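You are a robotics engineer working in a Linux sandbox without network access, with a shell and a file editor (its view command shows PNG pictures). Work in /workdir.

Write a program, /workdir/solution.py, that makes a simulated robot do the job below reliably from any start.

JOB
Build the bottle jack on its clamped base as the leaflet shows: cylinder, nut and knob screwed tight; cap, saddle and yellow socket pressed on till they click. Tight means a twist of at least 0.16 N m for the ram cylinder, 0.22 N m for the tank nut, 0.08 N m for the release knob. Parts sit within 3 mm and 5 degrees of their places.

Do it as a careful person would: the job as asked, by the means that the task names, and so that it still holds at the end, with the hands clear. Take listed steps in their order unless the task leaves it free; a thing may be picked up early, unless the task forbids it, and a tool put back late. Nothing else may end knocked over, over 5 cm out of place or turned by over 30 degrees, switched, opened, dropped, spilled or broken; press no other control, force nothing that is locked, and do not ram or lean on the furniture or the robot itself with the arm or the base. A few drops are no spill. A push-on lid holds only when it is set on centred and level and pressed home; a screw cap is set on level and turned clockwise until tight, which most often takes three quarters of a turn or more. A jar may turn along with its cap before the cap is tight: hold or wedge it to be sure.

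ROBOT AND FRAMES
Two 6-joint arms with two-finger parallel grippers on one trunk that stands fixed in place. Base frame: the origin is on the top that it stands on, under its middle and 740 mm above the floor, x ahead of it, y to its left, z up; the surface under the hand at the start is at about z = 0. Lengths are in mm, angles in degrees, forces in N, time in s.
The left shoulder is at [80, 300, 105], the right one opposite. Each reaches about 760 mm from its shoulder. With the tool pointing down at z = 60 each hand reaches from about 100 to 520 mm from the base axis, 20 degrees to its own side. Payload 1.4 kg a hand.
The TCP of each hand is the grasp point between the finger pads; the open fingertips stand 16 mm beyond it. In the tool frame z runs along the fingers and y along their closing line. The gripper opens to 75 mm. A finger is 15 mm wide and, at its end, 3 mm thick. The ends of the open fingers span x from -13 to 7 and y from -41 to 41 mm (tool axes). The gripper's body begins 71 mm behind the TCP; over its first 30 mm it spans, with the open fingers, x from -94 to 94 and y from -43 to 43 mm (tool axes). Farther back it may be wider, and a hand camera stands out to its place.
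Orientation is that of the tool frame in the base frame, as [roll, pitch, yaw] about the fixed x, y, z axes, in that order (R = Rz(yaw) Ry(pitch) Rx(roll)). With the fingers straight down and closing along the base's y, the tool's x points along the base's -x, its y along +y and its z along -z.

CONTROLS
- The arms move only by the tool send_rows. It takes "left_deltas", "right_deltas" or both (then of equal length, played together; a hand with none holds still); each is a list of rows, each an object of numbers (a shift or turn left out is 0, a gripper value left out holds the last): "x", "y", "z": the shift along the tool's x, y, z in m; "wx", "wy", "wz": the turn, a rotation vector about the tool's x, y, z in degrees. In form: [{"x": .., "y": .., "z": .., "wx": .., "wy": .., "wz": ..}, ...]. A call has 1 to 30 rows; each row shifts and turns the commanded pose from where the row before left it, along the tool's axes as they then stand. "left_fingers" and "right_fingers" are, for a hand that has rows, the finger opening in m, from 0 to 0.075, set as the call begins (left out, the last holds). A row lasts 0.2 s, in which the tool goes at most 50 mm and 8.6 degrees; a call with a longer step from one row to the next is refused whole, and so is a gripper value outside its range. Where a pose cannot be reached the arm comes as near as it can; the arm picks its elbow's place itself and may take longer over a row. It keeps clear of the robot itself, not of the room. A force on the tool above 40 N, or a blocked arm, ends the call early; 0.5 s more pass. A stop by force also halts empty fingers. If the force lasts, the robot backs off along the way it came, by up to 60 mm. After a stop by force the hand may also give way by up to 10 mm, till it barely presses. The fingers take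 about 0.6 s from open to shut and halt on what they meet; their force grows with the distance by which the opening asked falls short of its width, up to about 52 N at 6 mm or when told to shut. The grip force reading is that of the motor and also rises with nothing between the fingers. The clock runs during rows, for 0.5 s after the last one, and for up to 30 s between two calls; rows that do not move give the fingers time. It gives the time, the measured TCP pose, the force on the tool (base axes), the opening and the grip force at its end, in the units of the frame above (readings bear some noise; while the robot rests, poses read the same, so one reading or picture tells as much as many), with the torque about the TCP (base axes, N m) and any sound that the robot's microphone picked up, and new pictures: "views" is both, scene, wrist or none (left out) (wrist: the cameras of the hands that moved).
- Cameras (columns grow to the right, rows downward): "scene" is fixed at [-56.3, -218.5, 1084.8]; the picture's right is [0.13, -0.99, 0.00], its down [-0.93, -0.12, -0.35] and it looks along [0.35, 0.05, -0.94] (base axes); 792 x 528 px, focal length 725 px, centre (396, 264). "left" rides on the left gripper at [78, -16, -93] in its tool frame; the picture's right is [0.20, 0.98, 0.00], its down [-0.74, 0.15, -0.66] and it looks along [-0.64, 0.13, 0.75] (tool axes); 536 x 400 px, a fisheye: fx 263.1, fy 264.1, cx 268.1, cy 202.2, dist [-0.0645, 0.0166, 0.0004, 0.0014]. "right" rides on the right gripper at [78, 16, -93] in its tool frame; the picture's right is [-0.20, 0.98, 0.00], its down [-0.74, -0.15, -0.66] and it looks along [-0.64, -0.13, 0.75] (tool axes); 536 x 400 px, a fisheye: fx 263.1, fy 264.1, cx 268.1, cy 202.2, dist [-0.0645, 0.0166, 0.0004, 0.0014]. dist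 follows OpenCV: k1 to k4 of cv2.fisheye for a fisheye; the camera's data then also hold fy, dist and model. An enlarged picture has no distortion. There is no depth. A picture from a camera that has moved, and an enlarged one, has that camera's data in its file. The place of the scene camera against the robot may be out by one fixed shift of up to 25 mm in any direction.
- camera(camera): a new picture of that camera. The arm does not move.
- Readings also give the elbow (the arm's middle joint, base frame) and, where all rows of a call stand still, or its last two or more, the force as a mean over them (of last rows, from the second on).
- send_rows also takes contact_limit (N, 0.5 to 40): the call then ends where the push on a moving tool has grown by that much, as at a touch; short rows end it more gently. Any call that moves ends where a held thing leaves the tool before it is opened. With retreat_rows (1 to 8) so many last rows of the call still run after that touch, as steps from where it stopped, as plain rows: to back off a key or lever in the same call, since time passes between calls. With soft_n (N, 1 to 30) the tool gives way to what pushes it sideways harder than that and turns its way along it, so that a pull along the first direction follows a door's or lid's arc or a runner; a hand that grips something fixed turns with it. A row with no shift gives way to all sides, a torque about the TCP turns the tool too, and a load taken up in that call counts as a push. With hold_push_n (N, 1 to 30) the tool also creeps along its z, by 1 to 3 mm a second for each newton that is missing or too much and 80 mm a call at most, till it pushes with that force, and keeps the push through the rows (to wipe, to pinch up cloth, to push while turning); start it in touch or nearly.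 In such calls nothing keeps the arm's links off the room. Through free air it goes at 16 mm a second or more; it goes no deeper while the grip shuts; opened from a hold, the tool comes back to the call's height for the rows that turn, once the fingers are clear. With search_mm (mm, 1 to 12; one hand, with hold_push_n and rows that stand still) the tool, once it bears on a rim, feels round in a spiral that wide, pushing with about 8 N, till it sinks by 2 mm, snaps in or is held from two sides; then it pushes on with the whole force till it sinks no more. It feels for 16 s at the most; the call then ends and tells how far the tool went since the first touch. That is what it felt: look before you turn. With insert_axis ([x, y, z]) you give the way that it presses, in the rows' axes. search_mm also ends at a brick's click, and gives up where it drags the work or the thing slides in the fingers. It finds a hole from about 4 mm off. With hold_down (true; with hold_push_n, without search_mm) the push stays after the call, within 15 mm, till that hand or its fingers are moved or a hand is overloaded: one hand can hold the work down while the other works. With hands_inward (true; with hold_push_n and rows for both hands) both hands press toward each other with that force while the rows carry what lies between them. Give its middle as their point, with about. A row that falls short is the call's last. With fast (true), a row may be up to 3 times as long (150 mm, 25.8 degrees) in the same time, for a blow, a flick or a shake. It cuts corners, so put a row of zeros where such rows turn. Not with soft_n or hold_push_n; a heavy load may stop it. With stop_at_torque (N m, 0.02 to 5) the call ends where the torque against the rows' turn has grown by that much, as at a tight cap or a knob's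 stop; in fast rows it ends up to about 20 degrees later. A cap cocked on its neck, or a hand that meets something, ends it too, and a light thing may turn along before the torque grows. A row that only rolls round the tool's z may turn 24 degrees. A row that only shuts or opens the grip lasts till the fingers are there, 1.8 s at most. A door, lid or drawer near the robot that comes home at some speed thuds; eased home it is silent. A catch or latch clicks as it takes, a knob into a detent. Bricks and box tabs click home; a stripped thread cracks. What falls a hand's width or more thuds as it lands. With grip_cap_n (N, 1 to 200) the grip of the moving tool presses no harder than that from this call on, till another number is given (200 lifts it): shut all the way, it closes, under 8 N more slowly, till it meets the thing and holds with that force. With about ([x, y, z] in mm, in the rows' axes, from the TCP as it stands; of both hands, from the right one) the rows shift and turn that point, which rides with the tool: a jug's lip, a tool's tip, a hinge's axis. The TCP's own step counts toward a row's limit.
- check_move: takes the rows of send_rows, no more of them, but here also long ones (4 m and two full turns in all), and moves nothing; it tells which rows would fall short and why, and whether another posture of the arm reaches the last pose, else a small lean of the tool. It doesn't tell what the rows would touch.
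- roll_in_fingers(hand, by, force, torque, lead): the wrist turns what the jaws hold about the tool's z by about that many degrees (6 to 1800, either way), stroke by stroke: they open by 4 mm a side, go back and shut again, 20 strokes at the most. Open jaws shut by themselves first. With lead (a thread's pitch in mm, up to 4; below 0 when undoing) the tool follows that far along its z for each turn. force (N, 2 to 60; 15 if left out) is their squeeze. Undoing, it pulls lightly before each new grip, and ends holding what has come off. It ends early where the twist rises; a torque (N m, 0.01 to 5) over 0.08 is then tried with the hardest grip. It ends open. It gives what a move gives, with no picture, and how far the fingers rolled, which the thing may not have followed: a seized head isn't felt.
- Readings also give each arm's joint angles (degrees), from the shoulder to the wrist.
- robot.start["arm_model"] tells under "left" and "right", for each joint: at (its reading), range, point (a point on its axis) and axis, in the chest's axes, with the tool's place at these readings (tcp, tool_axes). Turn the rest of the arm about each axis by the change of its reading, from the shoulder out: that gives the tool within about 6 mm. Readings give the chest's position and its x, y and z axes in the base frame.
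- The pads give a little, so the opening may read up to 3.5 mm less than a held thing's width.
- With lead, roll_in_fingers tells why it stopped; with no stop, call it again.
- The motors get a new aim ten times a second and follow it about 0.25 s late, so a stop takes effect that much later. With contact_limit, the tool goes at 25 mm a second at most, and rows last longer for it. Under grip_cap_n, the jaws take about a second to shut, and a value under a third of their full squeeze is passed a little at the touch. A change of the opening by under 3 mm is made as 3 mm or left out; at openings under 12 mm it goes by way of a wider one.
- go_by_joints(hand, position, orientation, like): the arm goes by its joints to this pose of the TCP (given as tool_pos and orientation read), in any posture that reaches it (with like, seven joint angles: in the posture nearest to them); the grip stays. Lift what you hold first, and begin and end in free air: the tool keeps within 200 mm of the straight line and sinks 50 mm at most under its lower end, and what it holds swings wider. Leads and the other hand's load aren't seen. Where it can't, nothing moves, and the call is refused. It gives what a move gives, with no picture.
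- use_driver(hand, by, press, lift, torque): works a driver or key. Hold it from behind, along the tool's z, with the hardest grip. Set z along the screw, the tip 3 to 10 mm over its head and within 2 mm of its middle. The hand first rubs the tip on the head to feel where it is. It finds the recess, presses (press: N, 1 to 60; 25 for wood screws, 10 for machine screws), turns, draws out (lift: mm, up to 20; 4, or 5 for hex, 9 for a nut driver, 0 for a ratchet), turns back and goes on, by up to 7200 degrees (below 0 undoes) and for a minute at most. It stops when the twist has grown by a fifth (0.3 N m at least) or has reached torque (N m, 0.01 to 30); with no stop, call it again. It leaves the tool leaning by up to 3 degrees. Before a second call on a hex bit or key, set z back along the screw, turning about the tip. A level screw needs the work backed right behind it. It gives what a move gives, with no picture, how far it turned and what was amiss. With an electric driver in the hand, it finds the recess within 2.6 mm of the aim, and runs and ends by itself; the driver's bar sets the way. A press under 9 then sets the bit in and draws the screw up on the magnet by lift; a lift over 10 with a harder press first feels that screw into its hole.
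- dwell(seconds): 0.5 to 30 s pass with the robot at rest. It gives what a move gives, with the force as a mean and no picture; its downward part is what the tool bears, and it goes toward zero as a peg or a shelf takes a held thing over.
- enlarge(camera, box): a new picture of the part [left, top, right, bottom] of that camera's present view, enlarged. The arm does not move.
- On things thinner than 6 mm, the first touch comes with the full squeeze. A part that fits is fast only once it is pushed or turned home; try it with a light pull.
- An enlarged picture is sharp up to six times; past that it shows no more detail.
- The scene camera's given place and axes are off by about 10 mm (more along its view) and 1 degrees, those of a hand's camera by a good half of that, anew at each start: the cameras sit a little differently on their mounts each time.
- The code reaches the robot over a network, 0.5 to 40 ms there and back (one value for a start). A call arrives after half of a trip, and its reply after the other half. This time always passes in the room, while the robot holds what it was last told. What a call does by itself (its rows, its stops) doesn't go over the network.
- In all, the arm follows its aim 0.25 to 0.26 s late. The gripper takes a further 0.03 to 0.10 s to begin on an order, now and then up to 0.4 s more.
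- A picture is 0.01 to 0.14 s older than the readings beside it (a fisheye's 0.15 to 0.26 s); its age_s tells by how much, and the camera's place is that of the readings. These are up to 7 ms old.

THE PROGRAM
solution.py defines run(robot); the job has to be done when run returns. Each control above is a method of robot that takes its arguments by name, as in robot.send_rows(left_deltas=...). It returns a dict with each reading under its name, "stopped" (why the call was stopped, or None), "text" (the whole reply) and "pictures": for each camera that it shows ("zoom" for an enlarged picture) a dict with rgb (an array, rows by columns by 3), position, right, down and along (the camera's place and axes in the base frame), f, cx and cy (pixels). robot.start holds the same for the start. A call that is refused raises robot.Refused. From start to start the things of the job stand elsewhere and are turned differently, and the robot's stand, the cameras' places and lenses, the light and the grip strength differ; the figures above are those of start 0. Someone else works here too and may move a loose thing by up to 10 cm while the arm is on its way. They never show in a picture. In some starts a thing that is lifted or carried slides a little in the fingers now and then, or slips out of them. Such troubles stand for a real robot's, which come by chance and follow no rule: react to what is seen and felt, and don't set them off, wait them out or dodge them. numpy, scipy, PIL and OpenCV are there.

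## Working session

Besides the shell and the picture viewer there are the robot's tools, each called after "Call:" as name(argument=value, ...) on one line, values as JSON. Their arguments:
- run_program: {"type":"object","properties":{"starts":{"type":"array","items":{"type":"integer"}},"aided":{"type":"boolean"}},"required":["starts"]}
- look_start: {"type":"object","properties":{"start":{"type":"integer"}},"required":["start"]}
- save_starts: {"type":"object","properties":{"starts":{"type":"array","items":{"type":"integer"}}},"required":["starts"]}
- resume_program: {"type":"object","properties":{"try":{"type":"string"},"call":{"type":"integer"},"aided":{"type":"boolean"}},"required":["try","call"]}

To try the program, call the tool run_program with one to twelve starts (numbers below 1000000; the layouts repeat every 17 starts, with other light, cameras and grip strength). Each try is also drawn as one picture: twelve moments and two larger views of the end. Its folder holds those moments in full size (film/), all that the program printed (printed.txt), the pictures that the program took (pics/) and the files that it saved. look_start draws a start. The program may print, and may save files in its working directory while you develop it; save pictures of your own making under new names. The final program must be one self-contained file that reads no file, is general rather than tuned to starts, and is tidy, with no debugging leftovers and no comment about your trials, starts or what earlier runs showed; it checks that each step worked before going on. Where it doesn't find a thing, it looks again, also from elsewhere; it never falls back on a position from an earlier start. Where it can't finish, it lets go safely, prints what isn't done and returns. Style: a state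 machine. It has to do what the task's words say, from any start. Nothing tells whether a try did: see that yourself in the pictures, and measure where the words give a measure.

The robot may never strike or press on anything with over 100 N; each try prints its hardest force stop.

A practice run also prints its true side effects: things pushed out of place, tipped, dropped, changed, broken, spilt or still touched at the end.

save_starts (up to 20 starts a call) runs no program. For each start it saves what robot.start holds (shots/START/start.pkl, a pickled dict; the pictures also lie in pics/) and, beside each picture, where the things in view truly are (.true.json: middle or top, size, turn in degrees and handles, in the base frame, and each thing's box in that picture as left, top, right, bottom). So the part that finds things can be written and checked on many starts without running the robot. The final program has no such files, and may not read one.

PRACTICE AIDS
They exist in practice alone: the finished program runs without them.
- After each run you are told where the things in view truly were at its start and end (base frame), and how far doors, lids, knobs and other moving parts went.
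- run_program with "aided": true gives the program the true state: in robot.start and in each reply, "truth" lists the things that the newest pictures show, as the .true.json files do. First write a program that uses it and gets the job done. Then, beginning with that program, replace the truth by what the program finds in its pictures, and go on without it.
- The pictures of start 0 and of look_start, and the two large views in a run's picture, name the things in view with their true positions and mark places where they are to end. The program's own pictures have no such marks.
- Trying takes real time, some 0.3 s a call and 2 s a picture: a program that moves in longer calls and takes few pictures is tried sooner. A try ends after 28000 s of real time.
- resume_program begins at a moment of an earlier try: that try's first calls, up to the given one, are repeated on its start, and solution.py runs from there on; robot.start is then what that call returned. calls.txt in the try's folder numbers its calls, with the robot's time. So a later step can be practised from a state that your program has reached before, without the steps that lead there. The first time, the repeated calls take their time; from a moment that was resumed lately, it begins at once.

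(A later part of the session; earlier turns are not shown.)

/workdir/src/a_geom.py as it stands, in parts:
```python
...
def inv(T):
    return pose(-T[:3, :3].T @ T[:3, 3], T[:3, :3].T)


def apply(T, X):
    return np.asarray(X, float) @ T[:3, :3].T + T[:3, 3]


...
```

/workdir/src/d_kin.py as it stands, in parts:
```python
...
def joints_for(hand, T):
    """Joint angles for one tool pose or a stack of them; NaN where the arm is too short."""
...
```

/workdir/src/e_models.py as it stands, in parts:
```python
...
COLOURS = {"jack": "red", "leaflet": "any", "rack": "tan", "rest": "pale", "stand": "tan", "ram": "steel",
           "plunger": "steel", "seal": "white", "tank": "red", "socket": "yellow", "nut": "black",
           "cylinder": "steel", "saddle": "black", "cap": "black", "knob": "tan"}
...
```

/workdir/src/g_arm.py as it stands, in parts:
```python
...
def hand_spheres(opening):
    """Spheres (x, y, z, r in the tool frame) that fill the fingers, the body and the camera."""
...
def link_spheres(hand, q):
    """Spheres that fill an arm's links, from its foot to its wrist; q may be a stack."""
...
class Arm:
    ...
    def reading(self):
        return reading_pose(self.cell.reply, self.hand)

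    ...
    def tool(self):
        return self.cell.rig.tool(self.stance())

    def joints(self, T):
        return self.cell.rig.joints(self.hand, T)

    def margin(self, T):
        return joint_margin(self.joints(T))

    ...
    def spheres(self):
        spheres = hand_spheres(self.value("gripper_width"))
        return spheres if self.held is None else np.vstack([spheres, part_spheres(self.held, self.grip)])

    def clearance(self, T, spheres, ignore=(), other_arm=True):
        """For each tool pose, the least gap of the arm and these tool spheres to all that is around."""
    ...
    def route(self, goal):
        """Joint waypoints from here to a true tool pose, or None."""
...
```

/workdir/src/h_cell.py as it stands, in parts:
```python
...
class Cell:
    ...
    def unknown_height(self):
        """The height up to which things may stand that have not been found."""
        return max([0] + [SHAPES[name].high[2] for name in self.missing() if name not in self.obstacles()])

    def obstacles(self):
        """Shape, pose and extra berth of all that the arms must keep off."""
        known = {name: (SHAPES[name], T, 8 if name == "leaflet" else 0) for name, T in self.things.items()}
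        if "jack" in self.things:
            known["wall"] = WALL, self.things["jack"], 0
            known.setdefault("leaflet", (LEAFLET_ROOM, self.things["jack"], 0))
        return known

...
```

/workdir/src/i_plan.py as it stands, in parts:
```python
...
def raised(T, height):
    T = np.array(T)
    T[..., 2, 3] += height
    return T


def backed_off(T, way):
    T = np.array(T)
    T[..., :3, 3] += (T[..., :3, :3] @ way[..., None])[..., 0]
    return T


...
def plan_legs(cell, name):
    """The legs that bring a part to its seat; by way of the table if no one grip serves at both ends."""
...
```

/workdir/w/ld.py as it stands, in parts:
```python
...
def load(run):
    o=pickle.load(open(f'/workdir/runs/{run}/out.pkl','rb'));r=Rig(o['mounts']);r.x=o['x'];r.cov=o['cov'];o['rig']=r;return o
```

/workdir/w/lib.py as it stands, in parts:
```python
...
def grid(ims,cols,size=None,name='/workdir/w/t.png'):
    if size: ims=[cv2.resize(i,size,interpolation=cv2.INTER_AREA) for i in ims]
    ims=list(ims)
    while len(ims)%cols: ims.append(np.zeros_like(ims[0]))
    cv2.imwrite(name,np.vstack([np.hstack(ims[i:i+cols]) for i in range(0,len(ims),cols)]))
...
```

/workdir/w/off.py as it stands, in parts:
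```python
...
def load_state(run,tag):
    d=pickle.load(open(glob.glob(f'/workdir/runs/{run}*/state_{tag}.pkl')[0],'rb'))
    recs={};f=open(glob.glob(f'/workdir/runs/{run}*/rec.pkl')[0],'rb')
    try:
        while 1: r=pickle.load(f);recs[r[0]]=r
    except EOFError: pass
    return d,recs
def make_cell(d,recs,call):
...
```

```bash
cd /workdir; for r in 112 116; do w/lg 026_start$r 0 281 | grep -E ' cap|found' | grep -v -E '^[0-9]+ >' | sed 's/np.float64//g'| cut -c1-150 | head -36; echo; done
```

```text
9 found jack [377.62 241.84 0.] -89.63
51 found rack [365.6 379.59 0.] -78.02
52 found ram [358.82 378.25 6.] -78.02
53 found tank [505.41 564.72 0.] 0.5
54 found nut [173.9 302.36 0.] 9.89
55 found cylinder [205.03 526.3 0.] 0.01
59 found stand [435.4 4.41 0.] -89.34
66 found rest [242.82 -97.24 0.] 79.05
67 found seal [242.86 -97.13 12.] 79.05
69 found saddle [154.5 -9.59 0.] 0.03
70 found knob [272.47 174.68 0.] -0.15
73 found plunger [302.69 366.9 6.] -78.02
268 SNAPSHOT cap 268
268 STATE locate cap
269 STATE seek cap
273 examine left cap [502.18 -36.96 0.07] [(0.82, 0.91, 1.0, 0), (0.64, 0.9, 1.0, 180), (0.51, 0.91, 1.0, 90), (0.51, 0.91, 1.0, 90), (0.51, 0.89, 1.0
273 found cap [502.24 -37.02 0.] -0.06
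273 STATE locate cap
277 examine right cap [499.67 -35.44 -0.96] [(0.81, 0.97, 1.0, 0), (0.6, 0.96, 1.0, 180), (0.29, 0.93, 1.0, 90), (0.3, 0.9, 1.0, 90), (0.27, 0.79, 1.0
277 locate cap right [(1.4, [499.0, -35.0, -0.0], 0), (1.14, [498.0, -35.0, 15.0], 180), (0.8, [491.0, -35.0, 9.0], 90), (0.79, [505.0, -35.0, 9.0], 9
280 examine left cap [502.15 -36.29 0.41] [(0.83, 0.87, 1.0, 0), (0.61, 0.84, 1.0, 180), (0.46, 0.85, 1.0, 90), (0.45, 0.84, 1.0, 90), (0.44, 0.82, 1.
280 locate cap left [(1.37, [502.0, -37.0, 0.0], 0), (1.09, [502.0, -35.0, 15.0], 180), (0.78, [502.0, -41.0, 9.0], 90), (0.73, [502.0, -28.0, 9.0], 9
280 STATE plan cap
280 PLAN cap -1000.0 []
280 PLAN cap -1000.0 []
280 PLAN cap -1000.0 []
280 PLAN cap -1000.0 []
280 SETBACK plan no hand can get at the cap
280 STATE recover cap
281 STATE locate cap

6 found jack [329.63 104.34 0.] -90.62
47 found leaflet [600.26 -232.57 0.] -90.59
48 found rack [361.9 267.56 0.] -113.05
49 found rest [313.43 -304.71 0.] 74.92
50 found stand [373.19 -160.78 0.] -91.77
51 found ram [355.62 271.07 6.] -113.05
52 found plunger [302.18 292.84 6.] -113.05
53 found seal [313.71 -303.96 12.] 74.92
54 found tank [388.9 442.37 0.] 0.03
55 found socket [429.54 -51.25 -0.] 173.86
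56 found nut [195.14 110.51 0.] 4.83
57 found cylinder [429.79 40.31 -0.] -0.19
58 found saddle [391.79 -250.58 -0.] -0.12
59 examine scene cap [121.4 -209.21 -0.3] [(0.82, 0.87, 1.0, 0), (0.55, 0.89, 1.0, 180), (0.43, 0.85, 1.0, 90), (0.43, 0.86, 1.0, 90), (0.25, 0.73, 1.
59 found cap [121.41 -209.74 -0.] -0.03
60 found knob [219.88 -193.53 0.] -0.1
236 SNAPSHOT cap 236
236 STATE locate cap
239 examine right cap [118.85 -210.79 0.7] [(0.83, 0.76, 1.0, 0), (0.59, 0.73, 1.0, 180), (0.39, 0.73, 1.0, 90), (0.31, 0.77, 1.0, 90), (0.32, 0.68, 1
239 locate cap right [(1.29, [118.0, -211.0, 0.0], 0), (0.99, [119.0, -211.0, 15.0], 180), (0.77, [126.0, -215.0, 9.0], 90), (0.71, [126.0, -213.0, 9.
241 examine right cap [121.39 -212.3 0.67] [(0.81, 0.96, 1.0, 0), (0.61, 0.96, 1.0, 180), (0.33, 0.91, 1.0, 90), (0.32, 0.91, 1.0, 90), (0.3, 0.86, 1.
241 locate cap right [(1.33, [122.0, -213.0, 0.0], 0), (1.05, [121.0, -212.0, 15.0], 180), (0.79, [126.0, -215.0, 9.0], 90), (0.78, [115.0, -208.0, 9.
241 STATE plan cap
241 PLAN cap -4.48 [('right', 0, (21.0), [356.0, 25.0, 24.0], 0)]
241 STATE take cap
244 sight right cap 0.73 0.74 1.0 [0.35 2.63 0.13 0.04 -0.08 0.]
246 sight right cap 0.78 0.75 1.0 [0.08 -0.13 0.31 0.07 -0.06 0.]
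255 SETBACK take the fingers did not close on the cap
255 STATE recover cap
258 STATE locate cap
261 examine right cap [119.69 -211.06 0.17] [(0.84, 0.82, 1.0, 0), (0.57, 0.8, 1.0, 180), (0.38, 0.8, 1.0, 90), (0.31, 0.82, 1.0, 90), (0.31, 0.8, 1.0
261 locate cap right [(1.33, [120.0, -211.0, 0.0], 0), (1.02, [120.0, -212.0, 15.0], 180), (0.81, [124.0, -218.0, 9.0], 90), (0.78, [117.0, -208.0, 9.
263 examine right cap [121.61 -212.31 0.73] [(0.8, 0.97, 1.0, 0), (0.59, 0.96, 1.0, 180), (0.33, 0.92, 1.0, 90), (0.32, 0.92, 1.0, 90), (0.28, 0.84, 1
263 locate cap right [(1.35, [122.0, -213.0, 0.0], 0), (1.06, [121.0, -212.0, 15.0], 180), (0.75, [117.0, -208.0, 9.0], 90), (0.73, [127.0, -216.0, 9.
263 STATE plan cap
263 PLAN cap -4.47 [('right', 0, (21.0), [356.0, 25.0, 24.0], 0)]
```

```bash
cd /workdir; w/lg 026_start116 242 257 | cut -c1-170; cd w; python3 - <<'E'
from off import *
d,recs=load_state('026_start112','cap');print(list(d['things']))
ims=[cv2.imread(glob.glob('/workdir/runs/026_start112/pics/000_scene.png')[0])]+[cv2.imread(f) for f in sorted(glob.glob('/workdir/runs/026_start112/ov/*leaflet.jpg'))[:3]]+[cv2.imread(f) for f in sorted(glob.glob('/workdir/runs/026_start116/ov/024[46]*.jpg'))]
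grid(ims,3,(450,340))
E
./lg 026_start112 0 268 | grep -E 'leaflet|examine.*(cap|socket)' | cut -c1-130
```

```text
242 > r 3 cap=200 fingers=0.034 459.8 [246.8 -199.7 81.7] tilt [25.2 8.3] F [0.2 -0.3 0.6] L [-0.4 -0.2 0.1] Tz -0.02 w 33.8 0.1
243 > r 24 465.2 [293.3 -193.6 46.6] tilt [-0.2 -0.2] F [-0.8 -0.2 -0.3] L [-0.1 -0.9 -0.6] Tz 0.0 w 33.8 0.0
244 sight right cap 0.73 0.74 1.0 [0.35 2.63 0.13 0.04 -0.08 0.]
245 > r 4 466.0 [292.9 -193.4 46.3] tilt [-0.2 -0.2] F [-0.8 0.1 0.3] L [0.1 0.9 -13.4] Tz 0.03 w 33.8 0.0 right hand out of reach, approached as far as the arm can: row 
246 sight right cap 0.78 0.75 1.0 [0.08 -0.13 0.31 0.07 -0.06 0.]
247 > r 5 466.8 [292.9 -193.4 46.3] tilt [-0.2 -0.2] F [-1. -1. -0.7] L [0.2 1.4 -29.6] Tz -0.04 w 33.8 0.0 right hand out of reach, approached as far as the arm can: row
248 > r 7 467.6 [292.9 -193.4 46.3] tilt [-0.2 -0.2] F [-1.7 0.1 -0.4] L [0.4 2.4 -54.5] Tz 0.0 w 33.8 0.1 right hand out of reach, approached as far as the arm can: row 
249 > r 7 468.3 [292.9 -193.4 46.4] tilt [-0.2 -0.2] F [0.1 0.9 -0.4] L [0.6 3.4 -79.5] Tz -0.04 w 33.8 0.0 right hand out of reach, approached as far as the arm can: row
250 > r 7 469.0 [292.9 -193.4 46.4] tilt [-0.2 -0.2] F [0. -0.7 -0.2] L [0.9 4.4 -104.5] Tz -0.01 w 33.8 0.1 right hand out of reach, approached as far as the arm can: ro
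251 > r 7 469.7 [292.8 -193.4 46.4] tilt [-0.2 -0.2] F [-0.8 -0.9 0.] L [1.1 5.2 -129.5] Tz -0.02 w 33.8 0.1 right hand out of reach, approached as far as the arm can: ro
252 > r 7 470.4 [292.8 -193.4 46.4] tilt [-0.2 -0.2] F [0.5 -1.1 0.4] L [1.3 6.1 -154.5] Tz -0.01 w 33.8 0.1 right hand out of reach, approached as far as the arm can: ro
253 > r 7 471.1 [292.8 -193.4 46.4] tilt [-0.2 -0.2] F [-1.2 0.4 0.2] L [1.5 7. -179.5] Tz -0.01 w 33.8 0.0 right hand out of reach, approached as far as the arm can: row
254 > r 3 cap=35 fingers=0.0 473.3 [292. -192.6 46.5] tilt [-0.6 0.1] F [0.2 0.7 0.1] L [1. 6. -179.7] Tz -0.01 w 0.0 22.1
255 > r 3 cap=200 fingers=0.028 474.6 [291.7 -192.4 46.4] tilt [-0.6 0.1] F [-0.2 0.3 0.1] L [-0.4 -0.2 0.1] Tz 0.02 w 28.1 0.0
255 SETBACK take the fingers did not close on the cap
255 STATE recover cap
256 > r 0 seconds=1 476.1 [291.7 -192.4 46.4] tilt [-0.6 0.1] F [-0.1 0.4 0.] L [-0.4 -0.2 0.1] Tz 0.0 w 28.1 0.0
257 > r 3 cap=200 fingers=0.028 477.2 [291.7 -192.4 46.4] tilt [-0.6 0.1] F [-0.1 0.4 0.2] L [-0.4 -0.2 0.1] Tz -0.04 w 28.1 0.1
['jack', 'rack', 'ram', 'tank', 'nut', 'cylinder', 'stand', 'rest', 'seal', 'saddle', 'plunger', 'knob']
50 leaflet 0.96 0.48 0.28 [641.39 -70.73 0.95]
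57 leaflet 0.95 0.29 0.18 [643.66 -71.67 -0.4]
65 leaflet 0.96 0.28 0.18 [641. -73.27 0.19]
72 leaflet 0.94 0.21 0.13 [643.14 -72.59 -0.46]
75 leaflet 0.46 0.52 0.09 [609.96 718.74 0.92]
78 leaflet 0.96 0.08 0.05 [641.98 -70.41 -0.67]
80 leaflet 0.97 0.09 0.06 [639.55 -71.57 0.02]
82 leaflet 0.97 0.08 0.06 [638.31 -73.19 -0.03]
85 leaflet 0.15 0.37 0.05 [615.09 777.82 3.69]
87 leaflet 0.48 0.45 0.07 [618.2 747.83 0.93]
90 leaflet 0.95 0.08 0.06 [639.73 -71.38 0.02]
92 leaflet 0.98 0.08 0.06 [635.32 -73.72 0.92]
94 leaflet 0.97 0.08 0.06 [637.91 -71.13 0.69]
97 leaflet 0.19 0.51 0.05 [592.13 746.04 -0.67]
```

View /workdir/w/t.png

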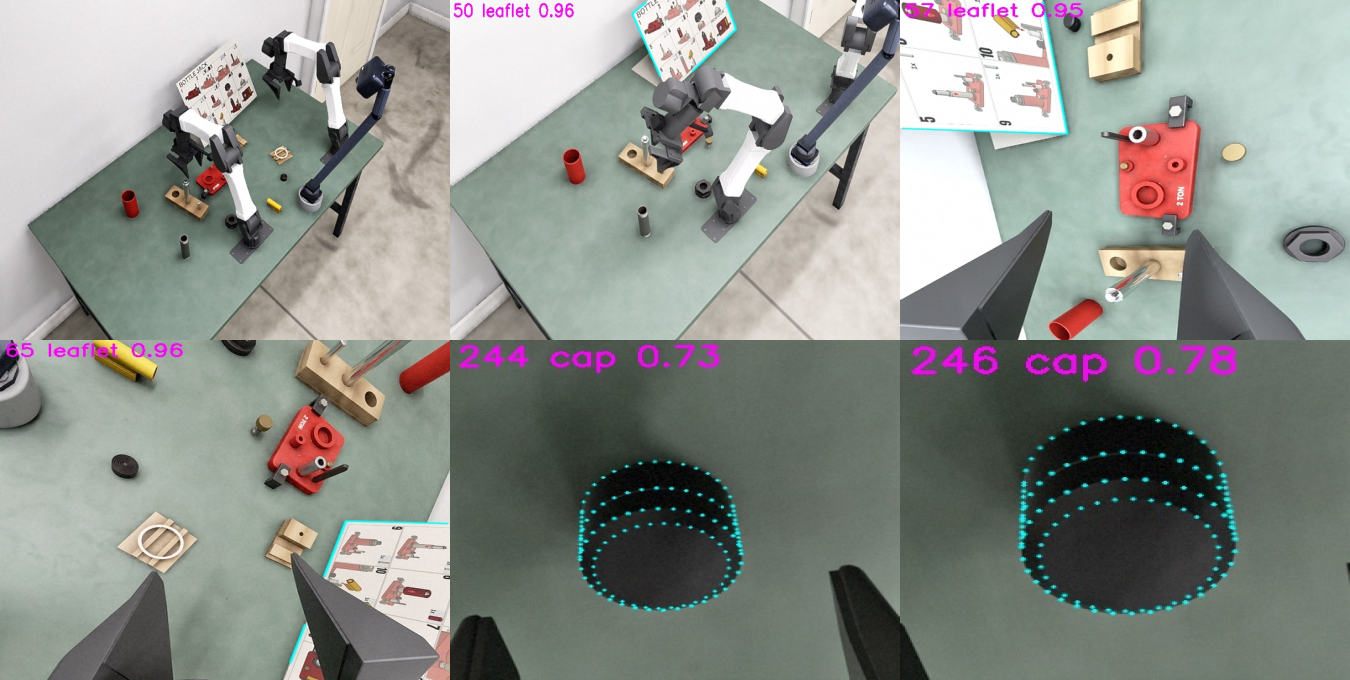

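```bash
cd /workdir; grep -h "out of reach" runs/02[4-6]*/log.txt | sed -E 's/.*(left|right) hand out/out/' | cut -c1-130 | sort | uniq -c | sort -rn | head -5; grep -c "out of reach" runs/02[4-6]*/log.txt | grep -v ':0'; cd w; python3 - <<'E'
from off import *
fs=sorted(glob.glob('/workdir/runs/026_start112/ov/*wide.jpg'))
fs=[f for f in fs if 49<int(os.path.basename(f)[:4])<100][1:13]
grid([cv2.imread(f) for f in fs],4,(330,330))
E
```

```text
     56 out of reach, approached as far as the arm can: row 1 (row 1: the arm would meet the robot's body; short by 5.0 mm and 
      5 out of reach, approached as far as the arm can: row 1 (row 1: the arm would meet the robot's body; short by 6.0 mm and 
      1 out of reach, approached as far as the arm can: row 1 (row 1: the arm would meet the robot's body; short by 8.0 mm and 
      1 out of reach, approached as far as the arm can: row 1 (row 1: the arm would meet the robot's body; short by 7.0 mm and 
      1 out of reach, approached as far as the arm can: row 1 (row 1: the arm would meet the robot's body; short by 4.0 mm and 
runs/026_start116/log.txt:64
```

View /workdir/w/t.png

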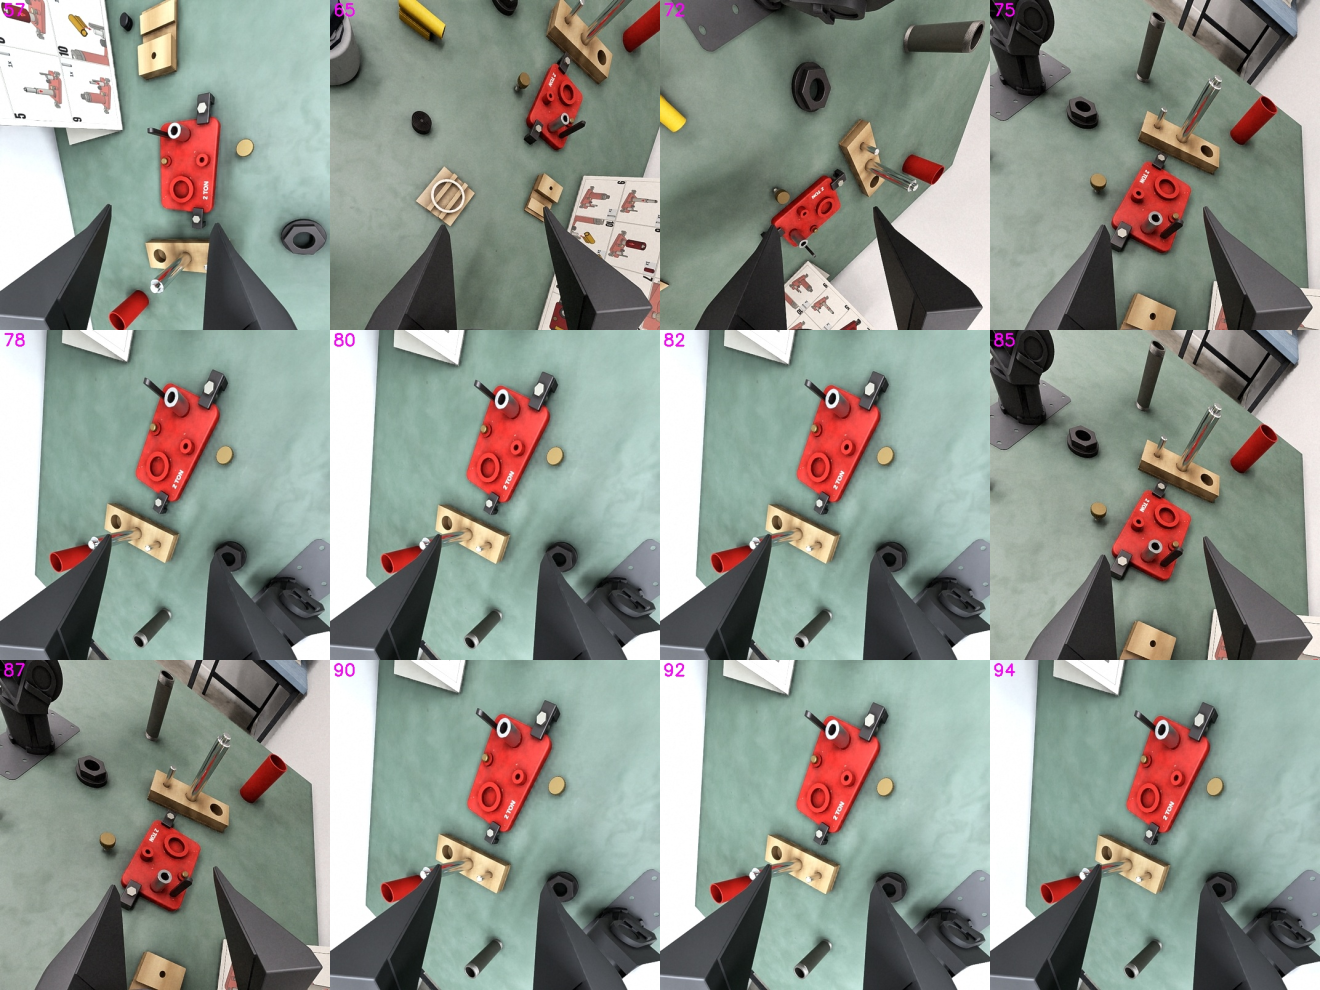

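```bash
cd /workdir/w; python3 - <<'E'
from off import *
d,recs=load_state('026_start116','cap')
c=make_cell(d,recs,245);c.absent=set(COLOURS);a=c.arms['right']
def own(T,hand='right'):
    q=joints_for(hand,T);S=hand_spheres(34);L=link_spheres(hand,q)[0];C=apply(T,S[:,:3])
    G=cdist(C,L[:7,:3])-L[:7,3]-S[:,3:];i,j=np.unravel_index(G.argmin(),G.shape);return q.round(),G.min().round(1),S[i],j,G.min(0).round()
for dz in (0,-5,-25): print(own(raised(a.reading(),dz)))
print(a.reading())
import collections
for run in sorted(glob.glob('../runs/02[4-6]*')):
    recs={};f=open(run+'/rec.pkl','rb')
    try:
        while 1: r=pickle.load(f);recs[r[0]]=r
    except EOFError: pass
    b=min(((own(r[3],r[1])[1],k) for k,r in recs.items()));r=recs[b[1]]
    if b[0]<60: print(run[-3:],b,own(r[3],r[1]))
E
./lg 026_start120 606 622 | cut -c1-170 | grep -v examine;  ./lg 026_start108 884 892 | cut -c1-170 | grep -v examine
```

```text
(array([ 74., -31.,  54., -27.,  -0.,  44.]), np.float64(24.0), array([ -5.,  29., -53.,  14.]), np.int64(1), array([ 56.,  24.,  33.,  49.,  81., 120., 160.]))
(array([ 74., -30.,  55., -28.,  -0.,  44.]), np.float64(23.8), array([ -5.,  29., -53.,  14.]), np.int64(1), array([ 55.,  24.,  33.,  50.,  83., 123., 163.]))
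(array([ 74., -29.,  59., -33.,  -0.,  44.]), np.float64(18.5), array([  85.,   16., -104.,   21.]), np.int64(1), array([ 48.,  19.,  34.,  58.,  95., 136., 177.]))
[[   0.48   -0.88    0.02  122.  ]
 [  -0.88   -0.47    0.05 -198.3 ]
 [  -0.03   -0.04   -1.     47.5 ]
 [   0.      0.      0.      1.  ]]
101 (np.float64(27.3), 399) (array([ 36., -38.,  47., -25.,  19.,  48.]), np.float64(27.3), array([  85.,   16., -104.,   21.]), np.int64(1), array([ 81.,  27.,  33.,  55.,  90., 130., 171.]))
103 (np.float64(55.7), 21) (array([ -56.,  -73.,   54.,  -30.,   39., -114.]), np.float64(55.7), array([-80., -31., -73.,  14.]), np.int64(1), array([115.,  56.,  73., 103., 121., 148., 179.]))
104 (np.float64(39.5), 71) (array([-24.,  10.,  26., -14.,  33.,  20.]), np.float64(39.5), array([  85.,   16., -104.,   21.]), np.int64(3), array([125.,  75.,  54.,  40.,  44.,  68., 101.]))
105 (np.float64(36.9), 854) (array([ 12., -22.,  33., -15.,  -8., -31.]), np.float64(36.9), array([  85.,  -16., -104.,   21.]), np.int64(3), array([114.,  66.,  45.,  37.,  50.,  80., 116.]))
106 (np.float64(50.5), 557) (array([ 40.,  -1.,  25., -15., -25., -32.]), np.float64(50.5), array([  85.,  -16., -104.,   21.]), np.int64(3), array([136.,  81.,  59.,  50.,  61.,  87., 121.]))
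107 (np.float64(51.0), 490) (array([ 20., -26.,  42., -47.,   4.,  10.]), np.float64(51.0), array([  85.,   16., -104.,   21.]), np.int64(1), array([100.,  51.,  59.,  82., 116., 155., 195.]))
108 (np.float64(49.5), 303) (array([ -2., -40.,  28., -10.,  32., -19.]), np.float64(49.5), array([  85.,  -16., -104.,   21.]), np.int64(4), array([167., 110.,  86.,  61.,  49.,  59.,  83.]))
109 (np.float64(14.8), 872) (array([106., -29.,  58., -51.,  -8., -32.]), np.float64(14.8), array([  85.,  -16., -104.,   21.]), np.int64(1), array([ 47.,  15.,  48.,  85., 128., 165., 197.]))
110 (np.float64(36.8), 303) (array([ 20.,  -3.,  37., -32.,   3.,   6.]), np.float64(36.8), array([  85.,   16., -104.,   21.]), np.int64(2), array([ 96.,  45.,  37.,  47.,  75., 112., 151.]))
111 (np.float64(56.8), 84) (array([-63.,  -4.,  38., -43.,   0.,   3.]), np.float64(56.8), array([  85.,   16., -104.,   21.]), np.int64(1), array([ 96.,  57.,  61.,  79., 110., 147., 186.]))
112 (np.float64(55.4), 100) (array([ -1., -10.,  34., -33., -26.,  12.]), np.float64(55.4), array([  85.,   16., -104.,   21.]), np.int64(2), array([121.,  67.,  55.,  59.,  79., 111., 147.]))
113 (np.float64(39.5), 581) (array([-34., -30.,  26.,  -8., -10.,  19.]), np.float64(39.5), array([  85.,   16., -104.,   21.]), np.int64(4), array([137.,  90.,  73.,  48.,  39.,  54.,  82.]))
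114 (np.float64(54.3), 867) (array([ 10.,   8.,  38., -21., -44.,  22.]), np.float64(54.3), array([  85.,   16., -104.,   21.]), np.int64(3), array([131.,  95.,  71.,  54.,  55.,  75., 105.]))
115 (np.float64(22.8), 76) (array([ 24., -10.,  44., -39.,  -0.,   2.]), np.float64(22.8), array([  85.,   16., -104.,   21.]), np.int64(1), array([ 71.,  23.,  28.,  52.,  88., 130., 172.]))
116 (np.float64(23.6), 243) (array([ 74., -31.,  54., -26.,  -0.,  44.]), np.float64(23.6), array([ -5.,  29., -53.,  14.]), np.int64(1), array([ 56.,  24.,  33.,  48.,  80., 119., 159.]))
606 > l 5 973.3 [-28.9 -103.6 43.] tilt [0.9 29.2] F [-1.4 0.4 0.6] L [-0.9 -0.3 -2.7] Tz -0.01 w 66.4 0.1
607 sight left nut 0.57 0.8 1.0 [-0.03 0.25 -0.31 -0.03 0.01 -0.05]
608 > l 4 974.7 [-27.7 -97.2 31.2] tilt [1. 29.2] F [0.6 0.2 1.] L [-0.9 0.5 -3.] Tz 0.01 w 66.4 0.1
609 > l 3 975.9 [-28.1 -97.1 27.4] tilt [0.9 29.2] F [0.9 0.6 1.4] L [-0.9 0.1 -2.6] Tz -0.04 w 66.4 0.0
610 > l 3 cap=45 fingers=0.0 977.4 [-27.6 -97.6 26.9] tilt [1.1 29.] F [-0.1 0.3 1.2] L [-0.2 -0.5 -2.1] Tz -0.03 w 54.8 40.0
611 > l 3 cap=200 fingers=0.06 978.7 [-27.5 -97.6 26.9] tilt [1.1 29.] F [0. 0.2 0.9] L [0.1 -0.1 -0.] Tz 0.0 w 59.9 0.0
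612 > l 3 979.8 [-27.6 -97.6 27.] tilt [1.1 29.] F [0.1 -0.1 -0.3] L [-0. -0.1 1.4] Tz -0.02 w 59.9 0.0
613 > l 3 980.9 [-27.4 -97.8 27.] tilt [1. 29.] F [-0.1 -0.5 -0.9] L [0.2 -0.1 2.8] Tz 0.0 w 59.9 0.1
614 > l 3 982.0 [-27. -98.4 27.2] tilt [1.1 28.9] F [-0.8 0.2 -1.5] L [1.2 0.3 4.] Tz 0.02 w 59.9 0.1
615 > l 3 983.1 [-27.6 -97.7 28.9] tilt [1.1 28.9] F [-0.9 -0.2 -1.] L [1.1 0.2 3.5] Tz 0.01 w 59.9 0.1
616 > l 3 cap=45 fingers=0.0 984.9 [-27.8 -97.3 30.2] tilt [1.2 28.9] F [-2.9 -0.1 -0.4] L [0.7 0.4 2.1] Tz -0.01 w 43.7 41.5
617 sight left nut 0.55 0.73 0.93 [0.34 -0.7 -0.32 -0.54 -0.41 0.56]
618 > l 4 986.3 [-27.3 -90.7 -0.6] tilt [0. -0.9] F [1.9 0.7 -0.6] L [4.1 -0.3 4.7] Tz 0.0 w 43.7 41.6
619 > l 6 988.0 [-25.2 -92.7 15.4] tilt [-0.5 -0.3] F [-0.2 0.2 -3.9] L [6.4 -0. 9.7] Tz -0.01 w 43.7 42.1
620 held nut 0.62 0.57 0.92 [-0.61 0.64 1.19 -0.33 -0.27 0.02]
620 STATE carry nut
620 SETBACK carry no clear way for the arm
620 STATE recover nut
621 > r 0 seconds=1 996.9 [710.7 236.4 339.3] tilt [5.8 41.4] F [0.2 0. -0.2] L [-0.4 0. 0.4] Tz 0.03 w 75.1 0.1
621 STATE carry nut
621 SETBACK carry no clear way for the arm
621 STATE recover nut
622 > r 0 seconds=1 1004.6 [710.7 236.4 339.3] tilt [5.8 41.4] F [-0. -0.1 -0.1] L [-0.4 0. 0.4] Tz -0.01 w 75.1 0.1
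622 STATE put_aside nut
622 SETBACK put_aside no clear way for the arm
622 STATE recover nut
884 sight left ram 0.63 0.04 0.58 [0.12 0.24 0.47 -0.05 -0.02 0.03]
885 sight left nut 0.69 0.45 0.84 [1.05 0.37 -2.64 0.34 -0.43 11.97]
885 CHECK nut [1.05 0.37 -0.39 0.34 -0.43 11.97]
885 STATE next_part nut
885 SNAPSHOT saddle 885
885 STATE locate saddle
887 > l 19 1504.3 [-54.2 136.9 93.1] tilt [25.2 8.6] F [-2. -0.1 -0.2] L [-0.5 2.6 -1.5] Tz 0.02 w 59.8 0.0
888 locate saddle left [(1.39, [505.0, 97.0, 0.0], 0), (1.27, [505.0, 97.0, 15.0], 180), (0.76, [495.0, 101.0, 15.0], 90), (0.74, [505.0, 96.0, 15.0], 90)]
889 > l 20 1509.8 [-61.1 138.1 91.3] tilt [33.5 -0.1] F [-4.1 0.5 -1.5] L [-0.2 -0.9 0.3] Tz 0.03 w 59.8 0.1
890 locate saddle left [(1.34, [505.0, 97.0, 0.0], 0), (1.16, [505.0, 97.0, 15.0], 180), (0.7, [505.0, 97.0, 15.0], 90), (0.66, [507.0, 115.0, 15.0], 90)]
890 STATE plan saddle
890 PLAN saddle -3.05 [('left', 20, np.float64(18.0), [367.0, 85.0, 152.0], 0)]
890 STATE take saddle
891 > l 3 cap=200 fingers=0.046 1513.5 [-60.8 138.1 90.3] tilt [33.6 0.1] F [2.8 -0.3 0.5] L [-0.2 -0.3 1.2] Tz 0.04 w 45.9 0.1
891 SETBACK take no clear way for the arm
891 STATE recover saddle
892 > r 0 seconds=1 1518.3 [549.6 -194.8 325.1] tilt [30.2 23.2] F [-0.1 -0.1 0.1] L [0.7 0.2 -1.] Tz 0.01 w 68.2 0.1
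892 STATE locate saddle
```

```bash
cd /workdir/w; cat >> off.py <<'E'
def why_tight(c,a,T):
    names=list(c.obstacles());T=np.array(T);print('margin',a.margin(T),'unknown',c.unknown_height())
    g0=a.clearance(T,a.spheres(),names);print('self',g0)
    for n in names:
        g=a.clearance(T,a.spheres(),[m for m in names if m!=n])
        if ((g<g0-.01)&(g<30)).any(): print(n,g)
E
python3 - <<'E'
from off import *
for run,name,call in (('026_start120','nut',620),('026_start108','saddle',891)):
    d,recs=load_state(run,name);c=make_cell(d,recs,call);c.absent=set(COLOURS);print(set(COLOURS)-set(c.things))
    for a in c.arms.values(): a.held=None
    legs=plan_legs(c,name);h=legs[0][0];a=h.arm;c.reply[a.hand+'_gripper_width']=h.width+(0 if name=='nut' else 16)
    if name=='nut': a.held,a.grip=name,inv(raised(h.grasp,3));del c.things[name];goal=raised(legs[0][1].tool(),legs[0][1].lift)
    else: goal=backed_off(h.tool(),h.way)
    print(a.q,a.joints(goal),h.way);why_tight(c,a,[a.tool(),raised(a.tool(),30),h.tool(),goal,raised(goal,10)])
    t=time.time();p=a.route(goal);print(None if p is None else len(p),round(time.time()-t,1))
E
./lg 026_start120 590 606 | grep -E 'PLAN|locate|gone|found|STATE' | cut -c1-170;  ./lg 026_start120 631 650 | cut -c1-170
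```

```text
set()
PLAN nut -3.8 [('left', 30, np.float64(28.0), [503.0, 202.0, 122.0], np.int64(75))]
[  0.72  16.86  14.42 -51.69 -21.12 -41.01] [-18.04  29.84 -38.73 -16.16  16.38  32.16] [  0.   0. -30.]
margin [49.56 42.99 54.57 14.16 10.75] unknown 0
self [ 58.69  88.69 -10.8  147.08 139.18]
jack [  8.23  23.07 -10.8   88.6   98.6 ]
cylinder [ 25.28  31.65 -10.8   41.9   51.9 ]
ram [ 28.45  30.52 -10.8   15.46  23.98]
tank [ 16.85  30.97 -10.8   50.58  60.58]
None 4.5
set()
PLAN saddle -3.05 [('left', 20, np.float64(18.0), [367.0, 85.0, 152.0], 0)]
[-11.56  38.89 -28.11 -20.33 -35.91 -88.67] [-23.54  39.95 -20.46 -39.63  -2.94  -6.9 ] [  0.   0. -30.]
margin [18.28 10.63 38.02 37.54 35.47] unknown 0
self [ 97.7  127.7    5.04  60.33  70.33]
saddle [56.65 86.65  5.04 18.77 27.32]
leaflet [55.84 55.84  5.04 22.5  22.5 ]
cylinder [51.94 56.97  5.04 23.74 23.74]
ram [58.74 58.87  5.04 27.61 27.6 ]
tank [41.12 51.68  5.04 11.57 11.7 ]
nut [46.54 46.78  5.04 11.79 11.07]
2 0.0
592 STATE fasten tank
595 STATE check tank
597 STATE next_part tank
597 STATE locate nut
600 locate nut left [(1.18, [454.0, 284.0, 0.0], 0), (0.7, [448.0, 282.0, 22.0], 180)]
602 locate nut left [(1.18, [453.0, 285.0, 0.0], 0), (0.67, [448.0, 282.0, 22.0], 180), (0.66, [454.0, 294.0, 23.0], 180)]
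602 STATE plan nut
602 PLAN nut -3.78 [('left', 30, np.float64(28.0), [503.0, 202.0, 122.0], np.int64(75))]
602 STATE take nut
631 > r 0 seconds=1 1073.5 [710.7 236.4 339.3] tilt [5.8 41.4] F [0.1 0. 0.] L [-0.4 0. 0.4] Tz 0.01 w 75.1 0.1
631 STATE carry nut
631 SETBACK carry no clear way for the arm
631 STATE finish nut
632 > l 4 1085.2 [-25.7 -93.2 15.1] tilt [-0.1 -1.] F [-1. 0.2 -2.] L [5.7 -0.2 5.] Tz -0.03 w 43.7 41.9
633 > l 3 1086.3 [-25.2 -93.6 10.3] tilt [-0.1 -1.] F [1.7 0.4 -1.3] L [6.1 -0.2 4.7] Tz -0.02 w 43.7 42.0
634 > l 3 1087.4 [-25.1 -93.6 6.6] tilt [-0.1 -1.] F [1.2 0.1 -0.6] L [5.7 -0.9 4.9] Tz -0.01 w 43.7 41.7
635 > l 3 1088.5 [-25.5 -93.2 5.] tilt [-0. -1.1] F [-0.1 0.1 -0.9] L [4.9 -0.8 4.4] Tz -0.05 w 43.7 42.2
636 > l 3 1089.7 [-24.8 -93.9 2.7] tilt [-0.1 -1.] F [-0. 0. -1.2] L [5.6 -0.4 4.7] Tz -0.02 w 43.7 42.0
637 > l 3 1090.8 [-24.9 -93.7 0.6] tilt [-0. -1.1] F [1.6 0.3 -0.5] L [5.2 -1. 4.7] Tz -0.06 w 43.7 41.6
638 > l 3 1091.9 [-25.3 -93.4 0.5] tilt [0. -1.2] F [1.3 -0.2 0.3] L [4.5 -0.9 2.8] Tz 0.02 w 43.7 42.0
639 > l 3 1093.0 [-25.4 -93.2 0.5] tilt [0. -1.2] F [-0.1 0.3 1.9] L [4.3 -0.4 0.8] Tz -0.01 w 43.7 41.7
640 > l 3 1094.1 [-25.5 -93.1 0.4] tilt [0.2 -1.4] F [0.6 0.4 2.5] L [4.2 -0.6 -1.1] Tz -0.04 w 43.7 42.1
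641 > l 3 1095.2 [-25.4 -92.9 0.3] tilt [0.1 -1.4] F [1. 0.7 4.] L [4.1 -0.5 -3.] Tz -0.03 w 43.7 41.9
642 > l 3 1096.4 [-25.1 -93. 0.8] tilt [0.1 -1.4] F [0. 0.2 -0.6] L [0.5 -0.4 -0.1] Tz 0.01 w 43.7 41.9
643 > l 3 cap=200 fingers=0.06 1097.7 [-25.7 -92.4 0.8] tilt [0.2 -1.6] F [1.8 0.2 -0.1] L [-0.2 -0.3 -0.1] Tz 0.01 w 59.7 0.0
644 > l 6 1099.4 [-25.4 -98.5 58.4] tilt [1. 28.9] F [1.2 -0.4 -1.5] L [0.5 -0.6 2.] Tz -0.02 w 59.7 0.1
645 > l 18 1103.6 [27.6 -433. 325.9] tilt [-38.6 -4.8] F [0.5 -0.1 -1.] L [-0.9 -1.6 0.8] Tz 0.04 w 59.7 0.1
645 END ['knob', 'cap', 'seal', 'cylinder', 'ram', 'tank']
```

```bash
cd /workdir/w; ./lg 026_start113 318 400 | grep -v -E 'examine|^[0-9]+ jack' | cut -c1-140 | sed 's/ Tz [-0-9.]*//; s/np.float64//'
```

```text
318 > r 16 577.0 [384.9 -68.7 42.9] tilt [-0. -0.1] F [-3.2 1.1 -0.3] L [1.1 -0.7 0.4] w 73.7 0.0
319 sight right seal 0.93 0.82 1.0 [-0.23 -0.37 0.32 0.06 -0.06 -0.01]
320 > r 4 578.4 [386.3 -66.5 34.3] tilt [0.1 0.3] F [0.5 0.4 1.] L [-1.1 -0. -0.4] w 73.7 0.1
321 sight right seal 0.94 0.78 1.0 [-0.18 0.03 -0.39 0.09 0.02 0.]
322 > r 4 579.9 [386.1 -66.7 28.1] tilt [0.1 0.4] F [0.7 -0.4 3.] L [-2. -0.1 -2.9] w 73.7 0.1
323 > r 3 581.0 [386.1 -66.8 27.7] tilt [0. 0.6] F [2.6 -0.7 7.2] L [-3.2 0.1 -7.4] w 73.7 0.0
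324 > r 3 582.1 [385.9 -67.3 27.6] tilt [0.2 1.1] F [2.8 -0.3 9.5] L [-4.1 -0. -11.6] w 73.7 0.0
325 > r 3 583.2 [386.1 -67.2 27.5] tilt [-0.2 0.6] F [-0.3 1.4 11.5] L [-5. 0. -15.7] w 73.7 0.0
326 > r 3 584.3 [386.2 -67.3 27.4] tilt [-0.2 0.6] F [2.2 0.8 14.7] L [-5.8 0.2 -19.9] w 73.7 0.0
327 > r 3 585.5 [386.2 -67.5 27.3] tilt [-0.1 0.9] F [2.2 -0.3 17.1] L [-6.5 0.4 -23.8] w 73.7 0.0
328 > r 3 586.6 [386.5 -67.5 27.2] tilt [-0.1 0.6] F [0.2 0.6 18.9] L [-7.2 0.6 -27.7] w 73.7 0.1
329 > r 3 cap=14 fingers=0.0 589.3 [386.6 -67.6 27.2] tilt [-0.2 0.3] F [0.4 0.6 19.4] L [-7.1 0.6 -27.8] w 57.1 12.0
330 sight right seal 0.9 0.6 0.94 [-0.29 -0.36 -0.76 0.05 0.16 0.01]
331 > r 3 590.5 [386.4 -68.4 11.2] tilt [0.2 0.1] F [0.4 0.6 19.3] L [-0.1 0. 0.2] w 57.1 12.5
332 > r 6 592.2 [386.2 -68.8 12.2] tilt [0.3 0.3] F [-3.3 1.2 3.9] L [0.4 -0.2 20.] w 57.1 12.6
333 held seal 0.91 0.64 0.94 [-0.13 -0.08 -0.17 -0. -0.09 0.]
333 STATE carry seal
334 > r 27 598.4 [-2.8 1.5 23.6] tilt [1.7 -0.3] F [0.6 1. 5.6] L [-0.1 -4.2 13.2] w 57.1 12.4
335 held seal 0.88 0.02 0.92 [-0.07 -0.19 1.52 -6.13 0.95 -0.24]
337 > r 4 600.0 [-2.6 1. 26.5] tilt [-0.4 -0.1] F [2.4 2.9 3.6] L [-2.2 -4.4 16.6] w 57.1 12.6
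338 > r 3 601.1 [0.3 -0.3 23.8] tilt [-0.5 0.7] F [2.3 2.6 0.2] L [-2. -4.3 23.6] w 57.1 12.5
339 held seal 0.89 -0.04 0.78 [0.02 -0.01 0.1 -0.74 0.05 -0.01]
341 > r 3 602.4 [0.1 -0.1 22.1] tilt [-0.1 0.1] F [3.5 3.6 1.1] L [-2.5 -4.3 24.1] w 57.1 12.2
341 entered [0.03 0.5 4.55] [0.07 -0.63 17.58]
342 > r 3 603.5 [-0.2 -0.1 22.] tilt [0. 0.1] F [2.2 1.8 2.] L [-1.9 -3.8 22.2] w 57.1 12.6
343 > r 3 604.6 [-0.3 -0. 21.9] tilt [0. 0.1] F [1. 1.2 2.4] L [-1.6 -3.1 20.3] w 57.1 12.2
344 > r 3 605.8 [-0.3 0.2 22.1] tilt [0. -0.] F [0.9 0.6 3.1] L [-1.1 -3. 18.2] w 57.1 12.1
345 > r 3 606.9 [-0.3 0.2 22.] tilt [0. -0.] F [0.1 0.5 3.7] L [-1.2 -2.1 16.3] w 57.1 11.9
346 > r 3 608.0 [-0.4 0.3 21.9] tilt [0. -0.] F [1.3 0.9 4.1] L [-0.7 -1.9 14.4] w 57.1 12.3
347 > r 3 609.1 [-0.4 0.3 21.9] tilt [0. -0.] F [1.6 1.4 5.5] L [-0.5 -1.6 12.4] w 57.1 13.0
348 held seal 0.85 -0.04 0.68 [0.01 -0.11 0.12 -0.06 0.05 -0.]
348 stalled [-0.35 0.88 4.41] 1.39
349 > r 30 615.8 [-0.9 -0.7 21.7] tilt [0.8 -0.2] F [-0.5 -0.2 11.1] L [-2.5 -0.9 -5.9] w 57.1 12.6
350 > r 4 617.1 [-0.6 -0.2 21.9] tilt [0.9 -0.3] F [-1.8 -1.4 9.2] L [-0.2 -0.4 0.4] w 57.1 11.9
351 held seal 0.83 -0.04 0.69 [0.02 -0.01 0.01 -0.09 -0.06 -0.01]
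351 stalled [-0.62 0.46 4.35] 1.4
352 > r 28 623.3 [-1.1 -0.8 21.7] tilt [1.2 -0.1] F [-1.6 -1.5 10.8] L [-1.8 -1.7 -6.] w 57.1 12.5
353 > r 4 624.6 [-0.7 -0.3 21.9] tilt [1.2 -0.1] F [-0.9 -0.8 8.2] L [-0.1 -0.5 0.5] w 57.1 12.1
354 held seal 0.84 -0.04 0.67 [-0.01 -0. 0. -0.03 -0.01 -0.]
354 stalled [-0.78 0.33 4.28] 1.4
355 > r 28 630.9 [-0.7 -0.5 21.8] tilt [1.3 -0.2] F [0.3 -0.3 11.2] L [-1.8 -1.6 -6.] w 57.1 12.8
356 > r 4 632.2 [-0.5 -0.1 21.9] tilt [1.1 -0.1] F [-1. -1.3 8.5] L [0.2 -0.9 0.5] w 57.1 12.1
357 held seal 0.84 -0.04 0.67 [-0.01 0. 0. -0.03 -0.01 -0.]
357 stalled [-0.59 0.49 4.36] 1.4
358 > r 28 638.4 [-0.3 0. 21.9] tilt [1.2 -0.4] F [-1.3 -1.4 10.8] L [-2.6 -0.8 -6.] w 57.1 12.6
359 > r 4 639.7 [-0.5 -0. 22.] tilt [1.2 -0.3] F [2.5 1.7 9.7] L [-0.5 -0.2 0.5] w 57.1 12.1
360 held seal 0.85 -0.04 0.68 [0. 0.01 -0. -0.03 -0.01 -0.]
360 stalled [-0.57 0.61 4.44] 1.4
360 SETBACK carry the seal does not go onto its seat
360 STATE recover seal
361 > r 0 seconds=1 641.3 [-0.5 -0. 22.] tilt [1.1 -0.3] F [1.2 0.9 9.5] L [-0.5 -0.2 0.5] w 57.1 12.1
362 > r 3 642.5 [-0.7 -0.3 22.4] tilt [1.7 -0.8] F [1.6 2. 10.] L [0.3 0.2 0.2] w 57.1 12.7
363 > r 5 644.0 [-1. -0.1 21.9] tilt [0.9 0.6] F [-2.3 -1.8 1.9] L [-0.1 0.1 16.9] w 57.1 12.0
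364 held seal 0.8 -0.04 0.67 [-0.02 -0.03 0.08 0. 0.02 0.]
364 STATE carry seal
365 > r 5 645.7 [2.7 -3.1 28.4] tilt [0.4 1.8] F [-0. 0.8 -0.5] L [2.6 -0.2 26.6] w 57.1 12.5
366 > r 6 647.4 [3.7 -2.3 25.8] tilt [-6.7 2.2] F [-3.6 -3. 3.2] L [3.7 1.4 12.3] w 57.1 12.7
367 held seal 0.91 0.07 0.94 [-0. 0.34 1.64 6.48 -1.15 -0.13]
369 > r 4 649.0 [2. -1.9 28.] tilt [-0.6 0.9] F [0.7 0.9 2.9] L [4.5 2.8 14.6] w 57.1 11.9
370 > r 3 650.1 [-0.4 0.4 23.8] tilt [-0.1 0.4] F [2.3 2.3 0.2] L [4.2 2.3 21.8] w 57.1 12.5
371 held seal 0.89 0.01 0.81 [0. 0.05 -0.04 0.45 -0.24 -0.]
372 entered [-0.32 0.49 5.94] [-0.18 -0.05 17.81]
373 > r 3 651.4 [-0.9 0.6 22.4] tilt [0.4 -0.1] F [2.7 2.4 1.4] L [3.2 1.4 21.2] w 57.1 12.3
374 > r 3 652.5 [-0.8 0.5 22.2] tilt [0.6 -0.2] F [2.8 2.8 1.4] L [2.7 1.3 19.5] w 57.1 12.0
375 > r 3 653.6 [-1. 0.4 22.2] tilt [0.8 -0.5] F [3.5 3.4 2.6] L [2.3 0.9 17.6] w 57.1 12.6
376 > r 3 654.7 [-1. 0.4 22.2] tilt [0.8 -0.6] F [2.9 2.6 3.5] L [1.9 0.7 15.6] w 57.1 12.1
377 > r 3 655.9 [-1.1 0.3 22.3] tilt [1.1 -0.9] F [3.6 3.1 3.9] L [1.7 0.6 13.7] w 57.1 11.9
378 > r 3 657.0 [-1.1 0.3 22.3] tilt [1.1 -1.] F [2.6 2.4 4.8] L [1.3 0.5 11.7] w 57.1 12.1
379 held seal 0.8 -0.03 0.79 [0.02 -0.04 0.02 -0.02 -0.05 -0.]
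379 stalled [-0.9 0.36 4.48] 3.24
379 STATE fasten seal
380 > r 4 658.4 [-1.3 0.2 21.9] tilt [1.4 -1.3] F [0.6 0.2 7.6] L [-0.2 0.3 0.5] w 57.1 12.2
381 > r 3 cap=200 fingers=0.068 659.7 [-3.2 3.6 22.9] tilt [1.8 -2.] F [-0.4 -0.4 6.7] L [-3.6 -1.3 -0.2] w 67.9 0.1
382 > r 6 661.5 [-0.8 -3.1 40.1] tilt [-1.5 -0.6] F [-2. -2. -1.] L [3.3 1.5 19.9] w 67.9 0.0
382 STATE check seal
384 sight right seal 0.78 -0.01 0.62 [0.18 0.23 -0.06 0.13 -0.08 0.01]
384 CHECK seal [0.18 0.23 -0.06 0.13 -0.08 0.01]
384 STATE next_part seal
384 SNAPSHOT cylinder 384
384 STATE locate cylinder
386 > r 15 665.5 [73.4 -168.6 156.9] tilt [-10.6 -1.9] F [-1.4 -1.2 -0.7] L [0.9 -0.7 15.2] w 67.9 0.1
387 locate cylinder right [(0.99, [219.0, -62.0, 0.0], 0), (0.42, [230.0, 20.0, 16.0], 90), (0.41, [211.0, 37.0, 16.0], 90), (0.39, [203.0, 
388 > r 25 672.1 [462.7 -203.6 329.1] tilt [33.3 23.9] F [0.2 0.1 -1.1] L [-3.4 -0.6 8.3] w 67.9 0.0
389 > l 20 676.7 [-43.6 -138.1 141.7] tilt [43.4 -10.7] F [1.9 0.4 1.2] L [-1.9 0.4 -1.8] w 74.8 0.0
390 locate cylinder left [(1.13, [218.0, -62.0, 0.0], 0), (0.38, [221.0, -40.0, 16.0], 90), (0.36, [213.0, -155.0, 17.0], 90), (0.35, [230.0
390 STATE plan cylinder
390 PLAN cylinder -0.85 [('right', 20, (85.0), [381.0, -10.0, 18.0], np.int64(105))]
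390 STATE take cylinder
391 > l 20 683.4 [-491. -199. 327.6] tilt [-31.4 24.1] F [1.4 -1.4 -2.2] L [-0.7 0.1 1.4] w 74.8 0.0
392 > r 3 cap=200 fingers=0.048 684.7 [462.9 -204. 329.] tilt [33.3 23.8] F [-0.1 -0.1 0.2] L [-2. -0.2 5.9] w 48.1 0.1
393 > r 20 689.2 [67.5 -173.4 135.] tilt [-16.5 9.6] F [0.6 0.1 0.7] L [-0.1 0.7 6.3] w 48.1 0.0
394 sight right cylinder 0.66 0.56 1.0 [1.48 0.76 -0.04 0.19 -0.36 -0.03]
395 > r 4 690.7 [65. -173.3 139.2] tilt [-16.9 9.9] F [-0.4 -1.8 -1.5] L [-0.6 -0.4 6.3] w 48.1 0.0
396 > r 7 692.7 [56.1 -169. 107.2] tilt [-17.2 10.4] F [0.9 0. 1.5] L [0.9 0.1 5.3] w 48.1 0.2
397 sight right cylinder 0.59 0.55 1.0 [-0.14 -0.22 1.04 -0.37 0.17 -0.33]
398 > r 5 694.4 [48.1 -163.5 85.1] tilt [-16.8 10.] F [0.5 0.6 0.6] L [0.8 -0.2 5.4] w 48.1 0.0
399 > r 3 695.5 [48.1 -163.5 84.7] tilt [-16.7 10.] F [-1. -1.1 -0.6] L [1.2 0.2 6.7] w 48.1 0.1
400 > r 3 696.6 [47.3 -163.1 85.6] tilt [-16.8 10.] F [-1.1 -2. -1.8] L [1.5 -0.3 7.1] w 48.1 0.0
```

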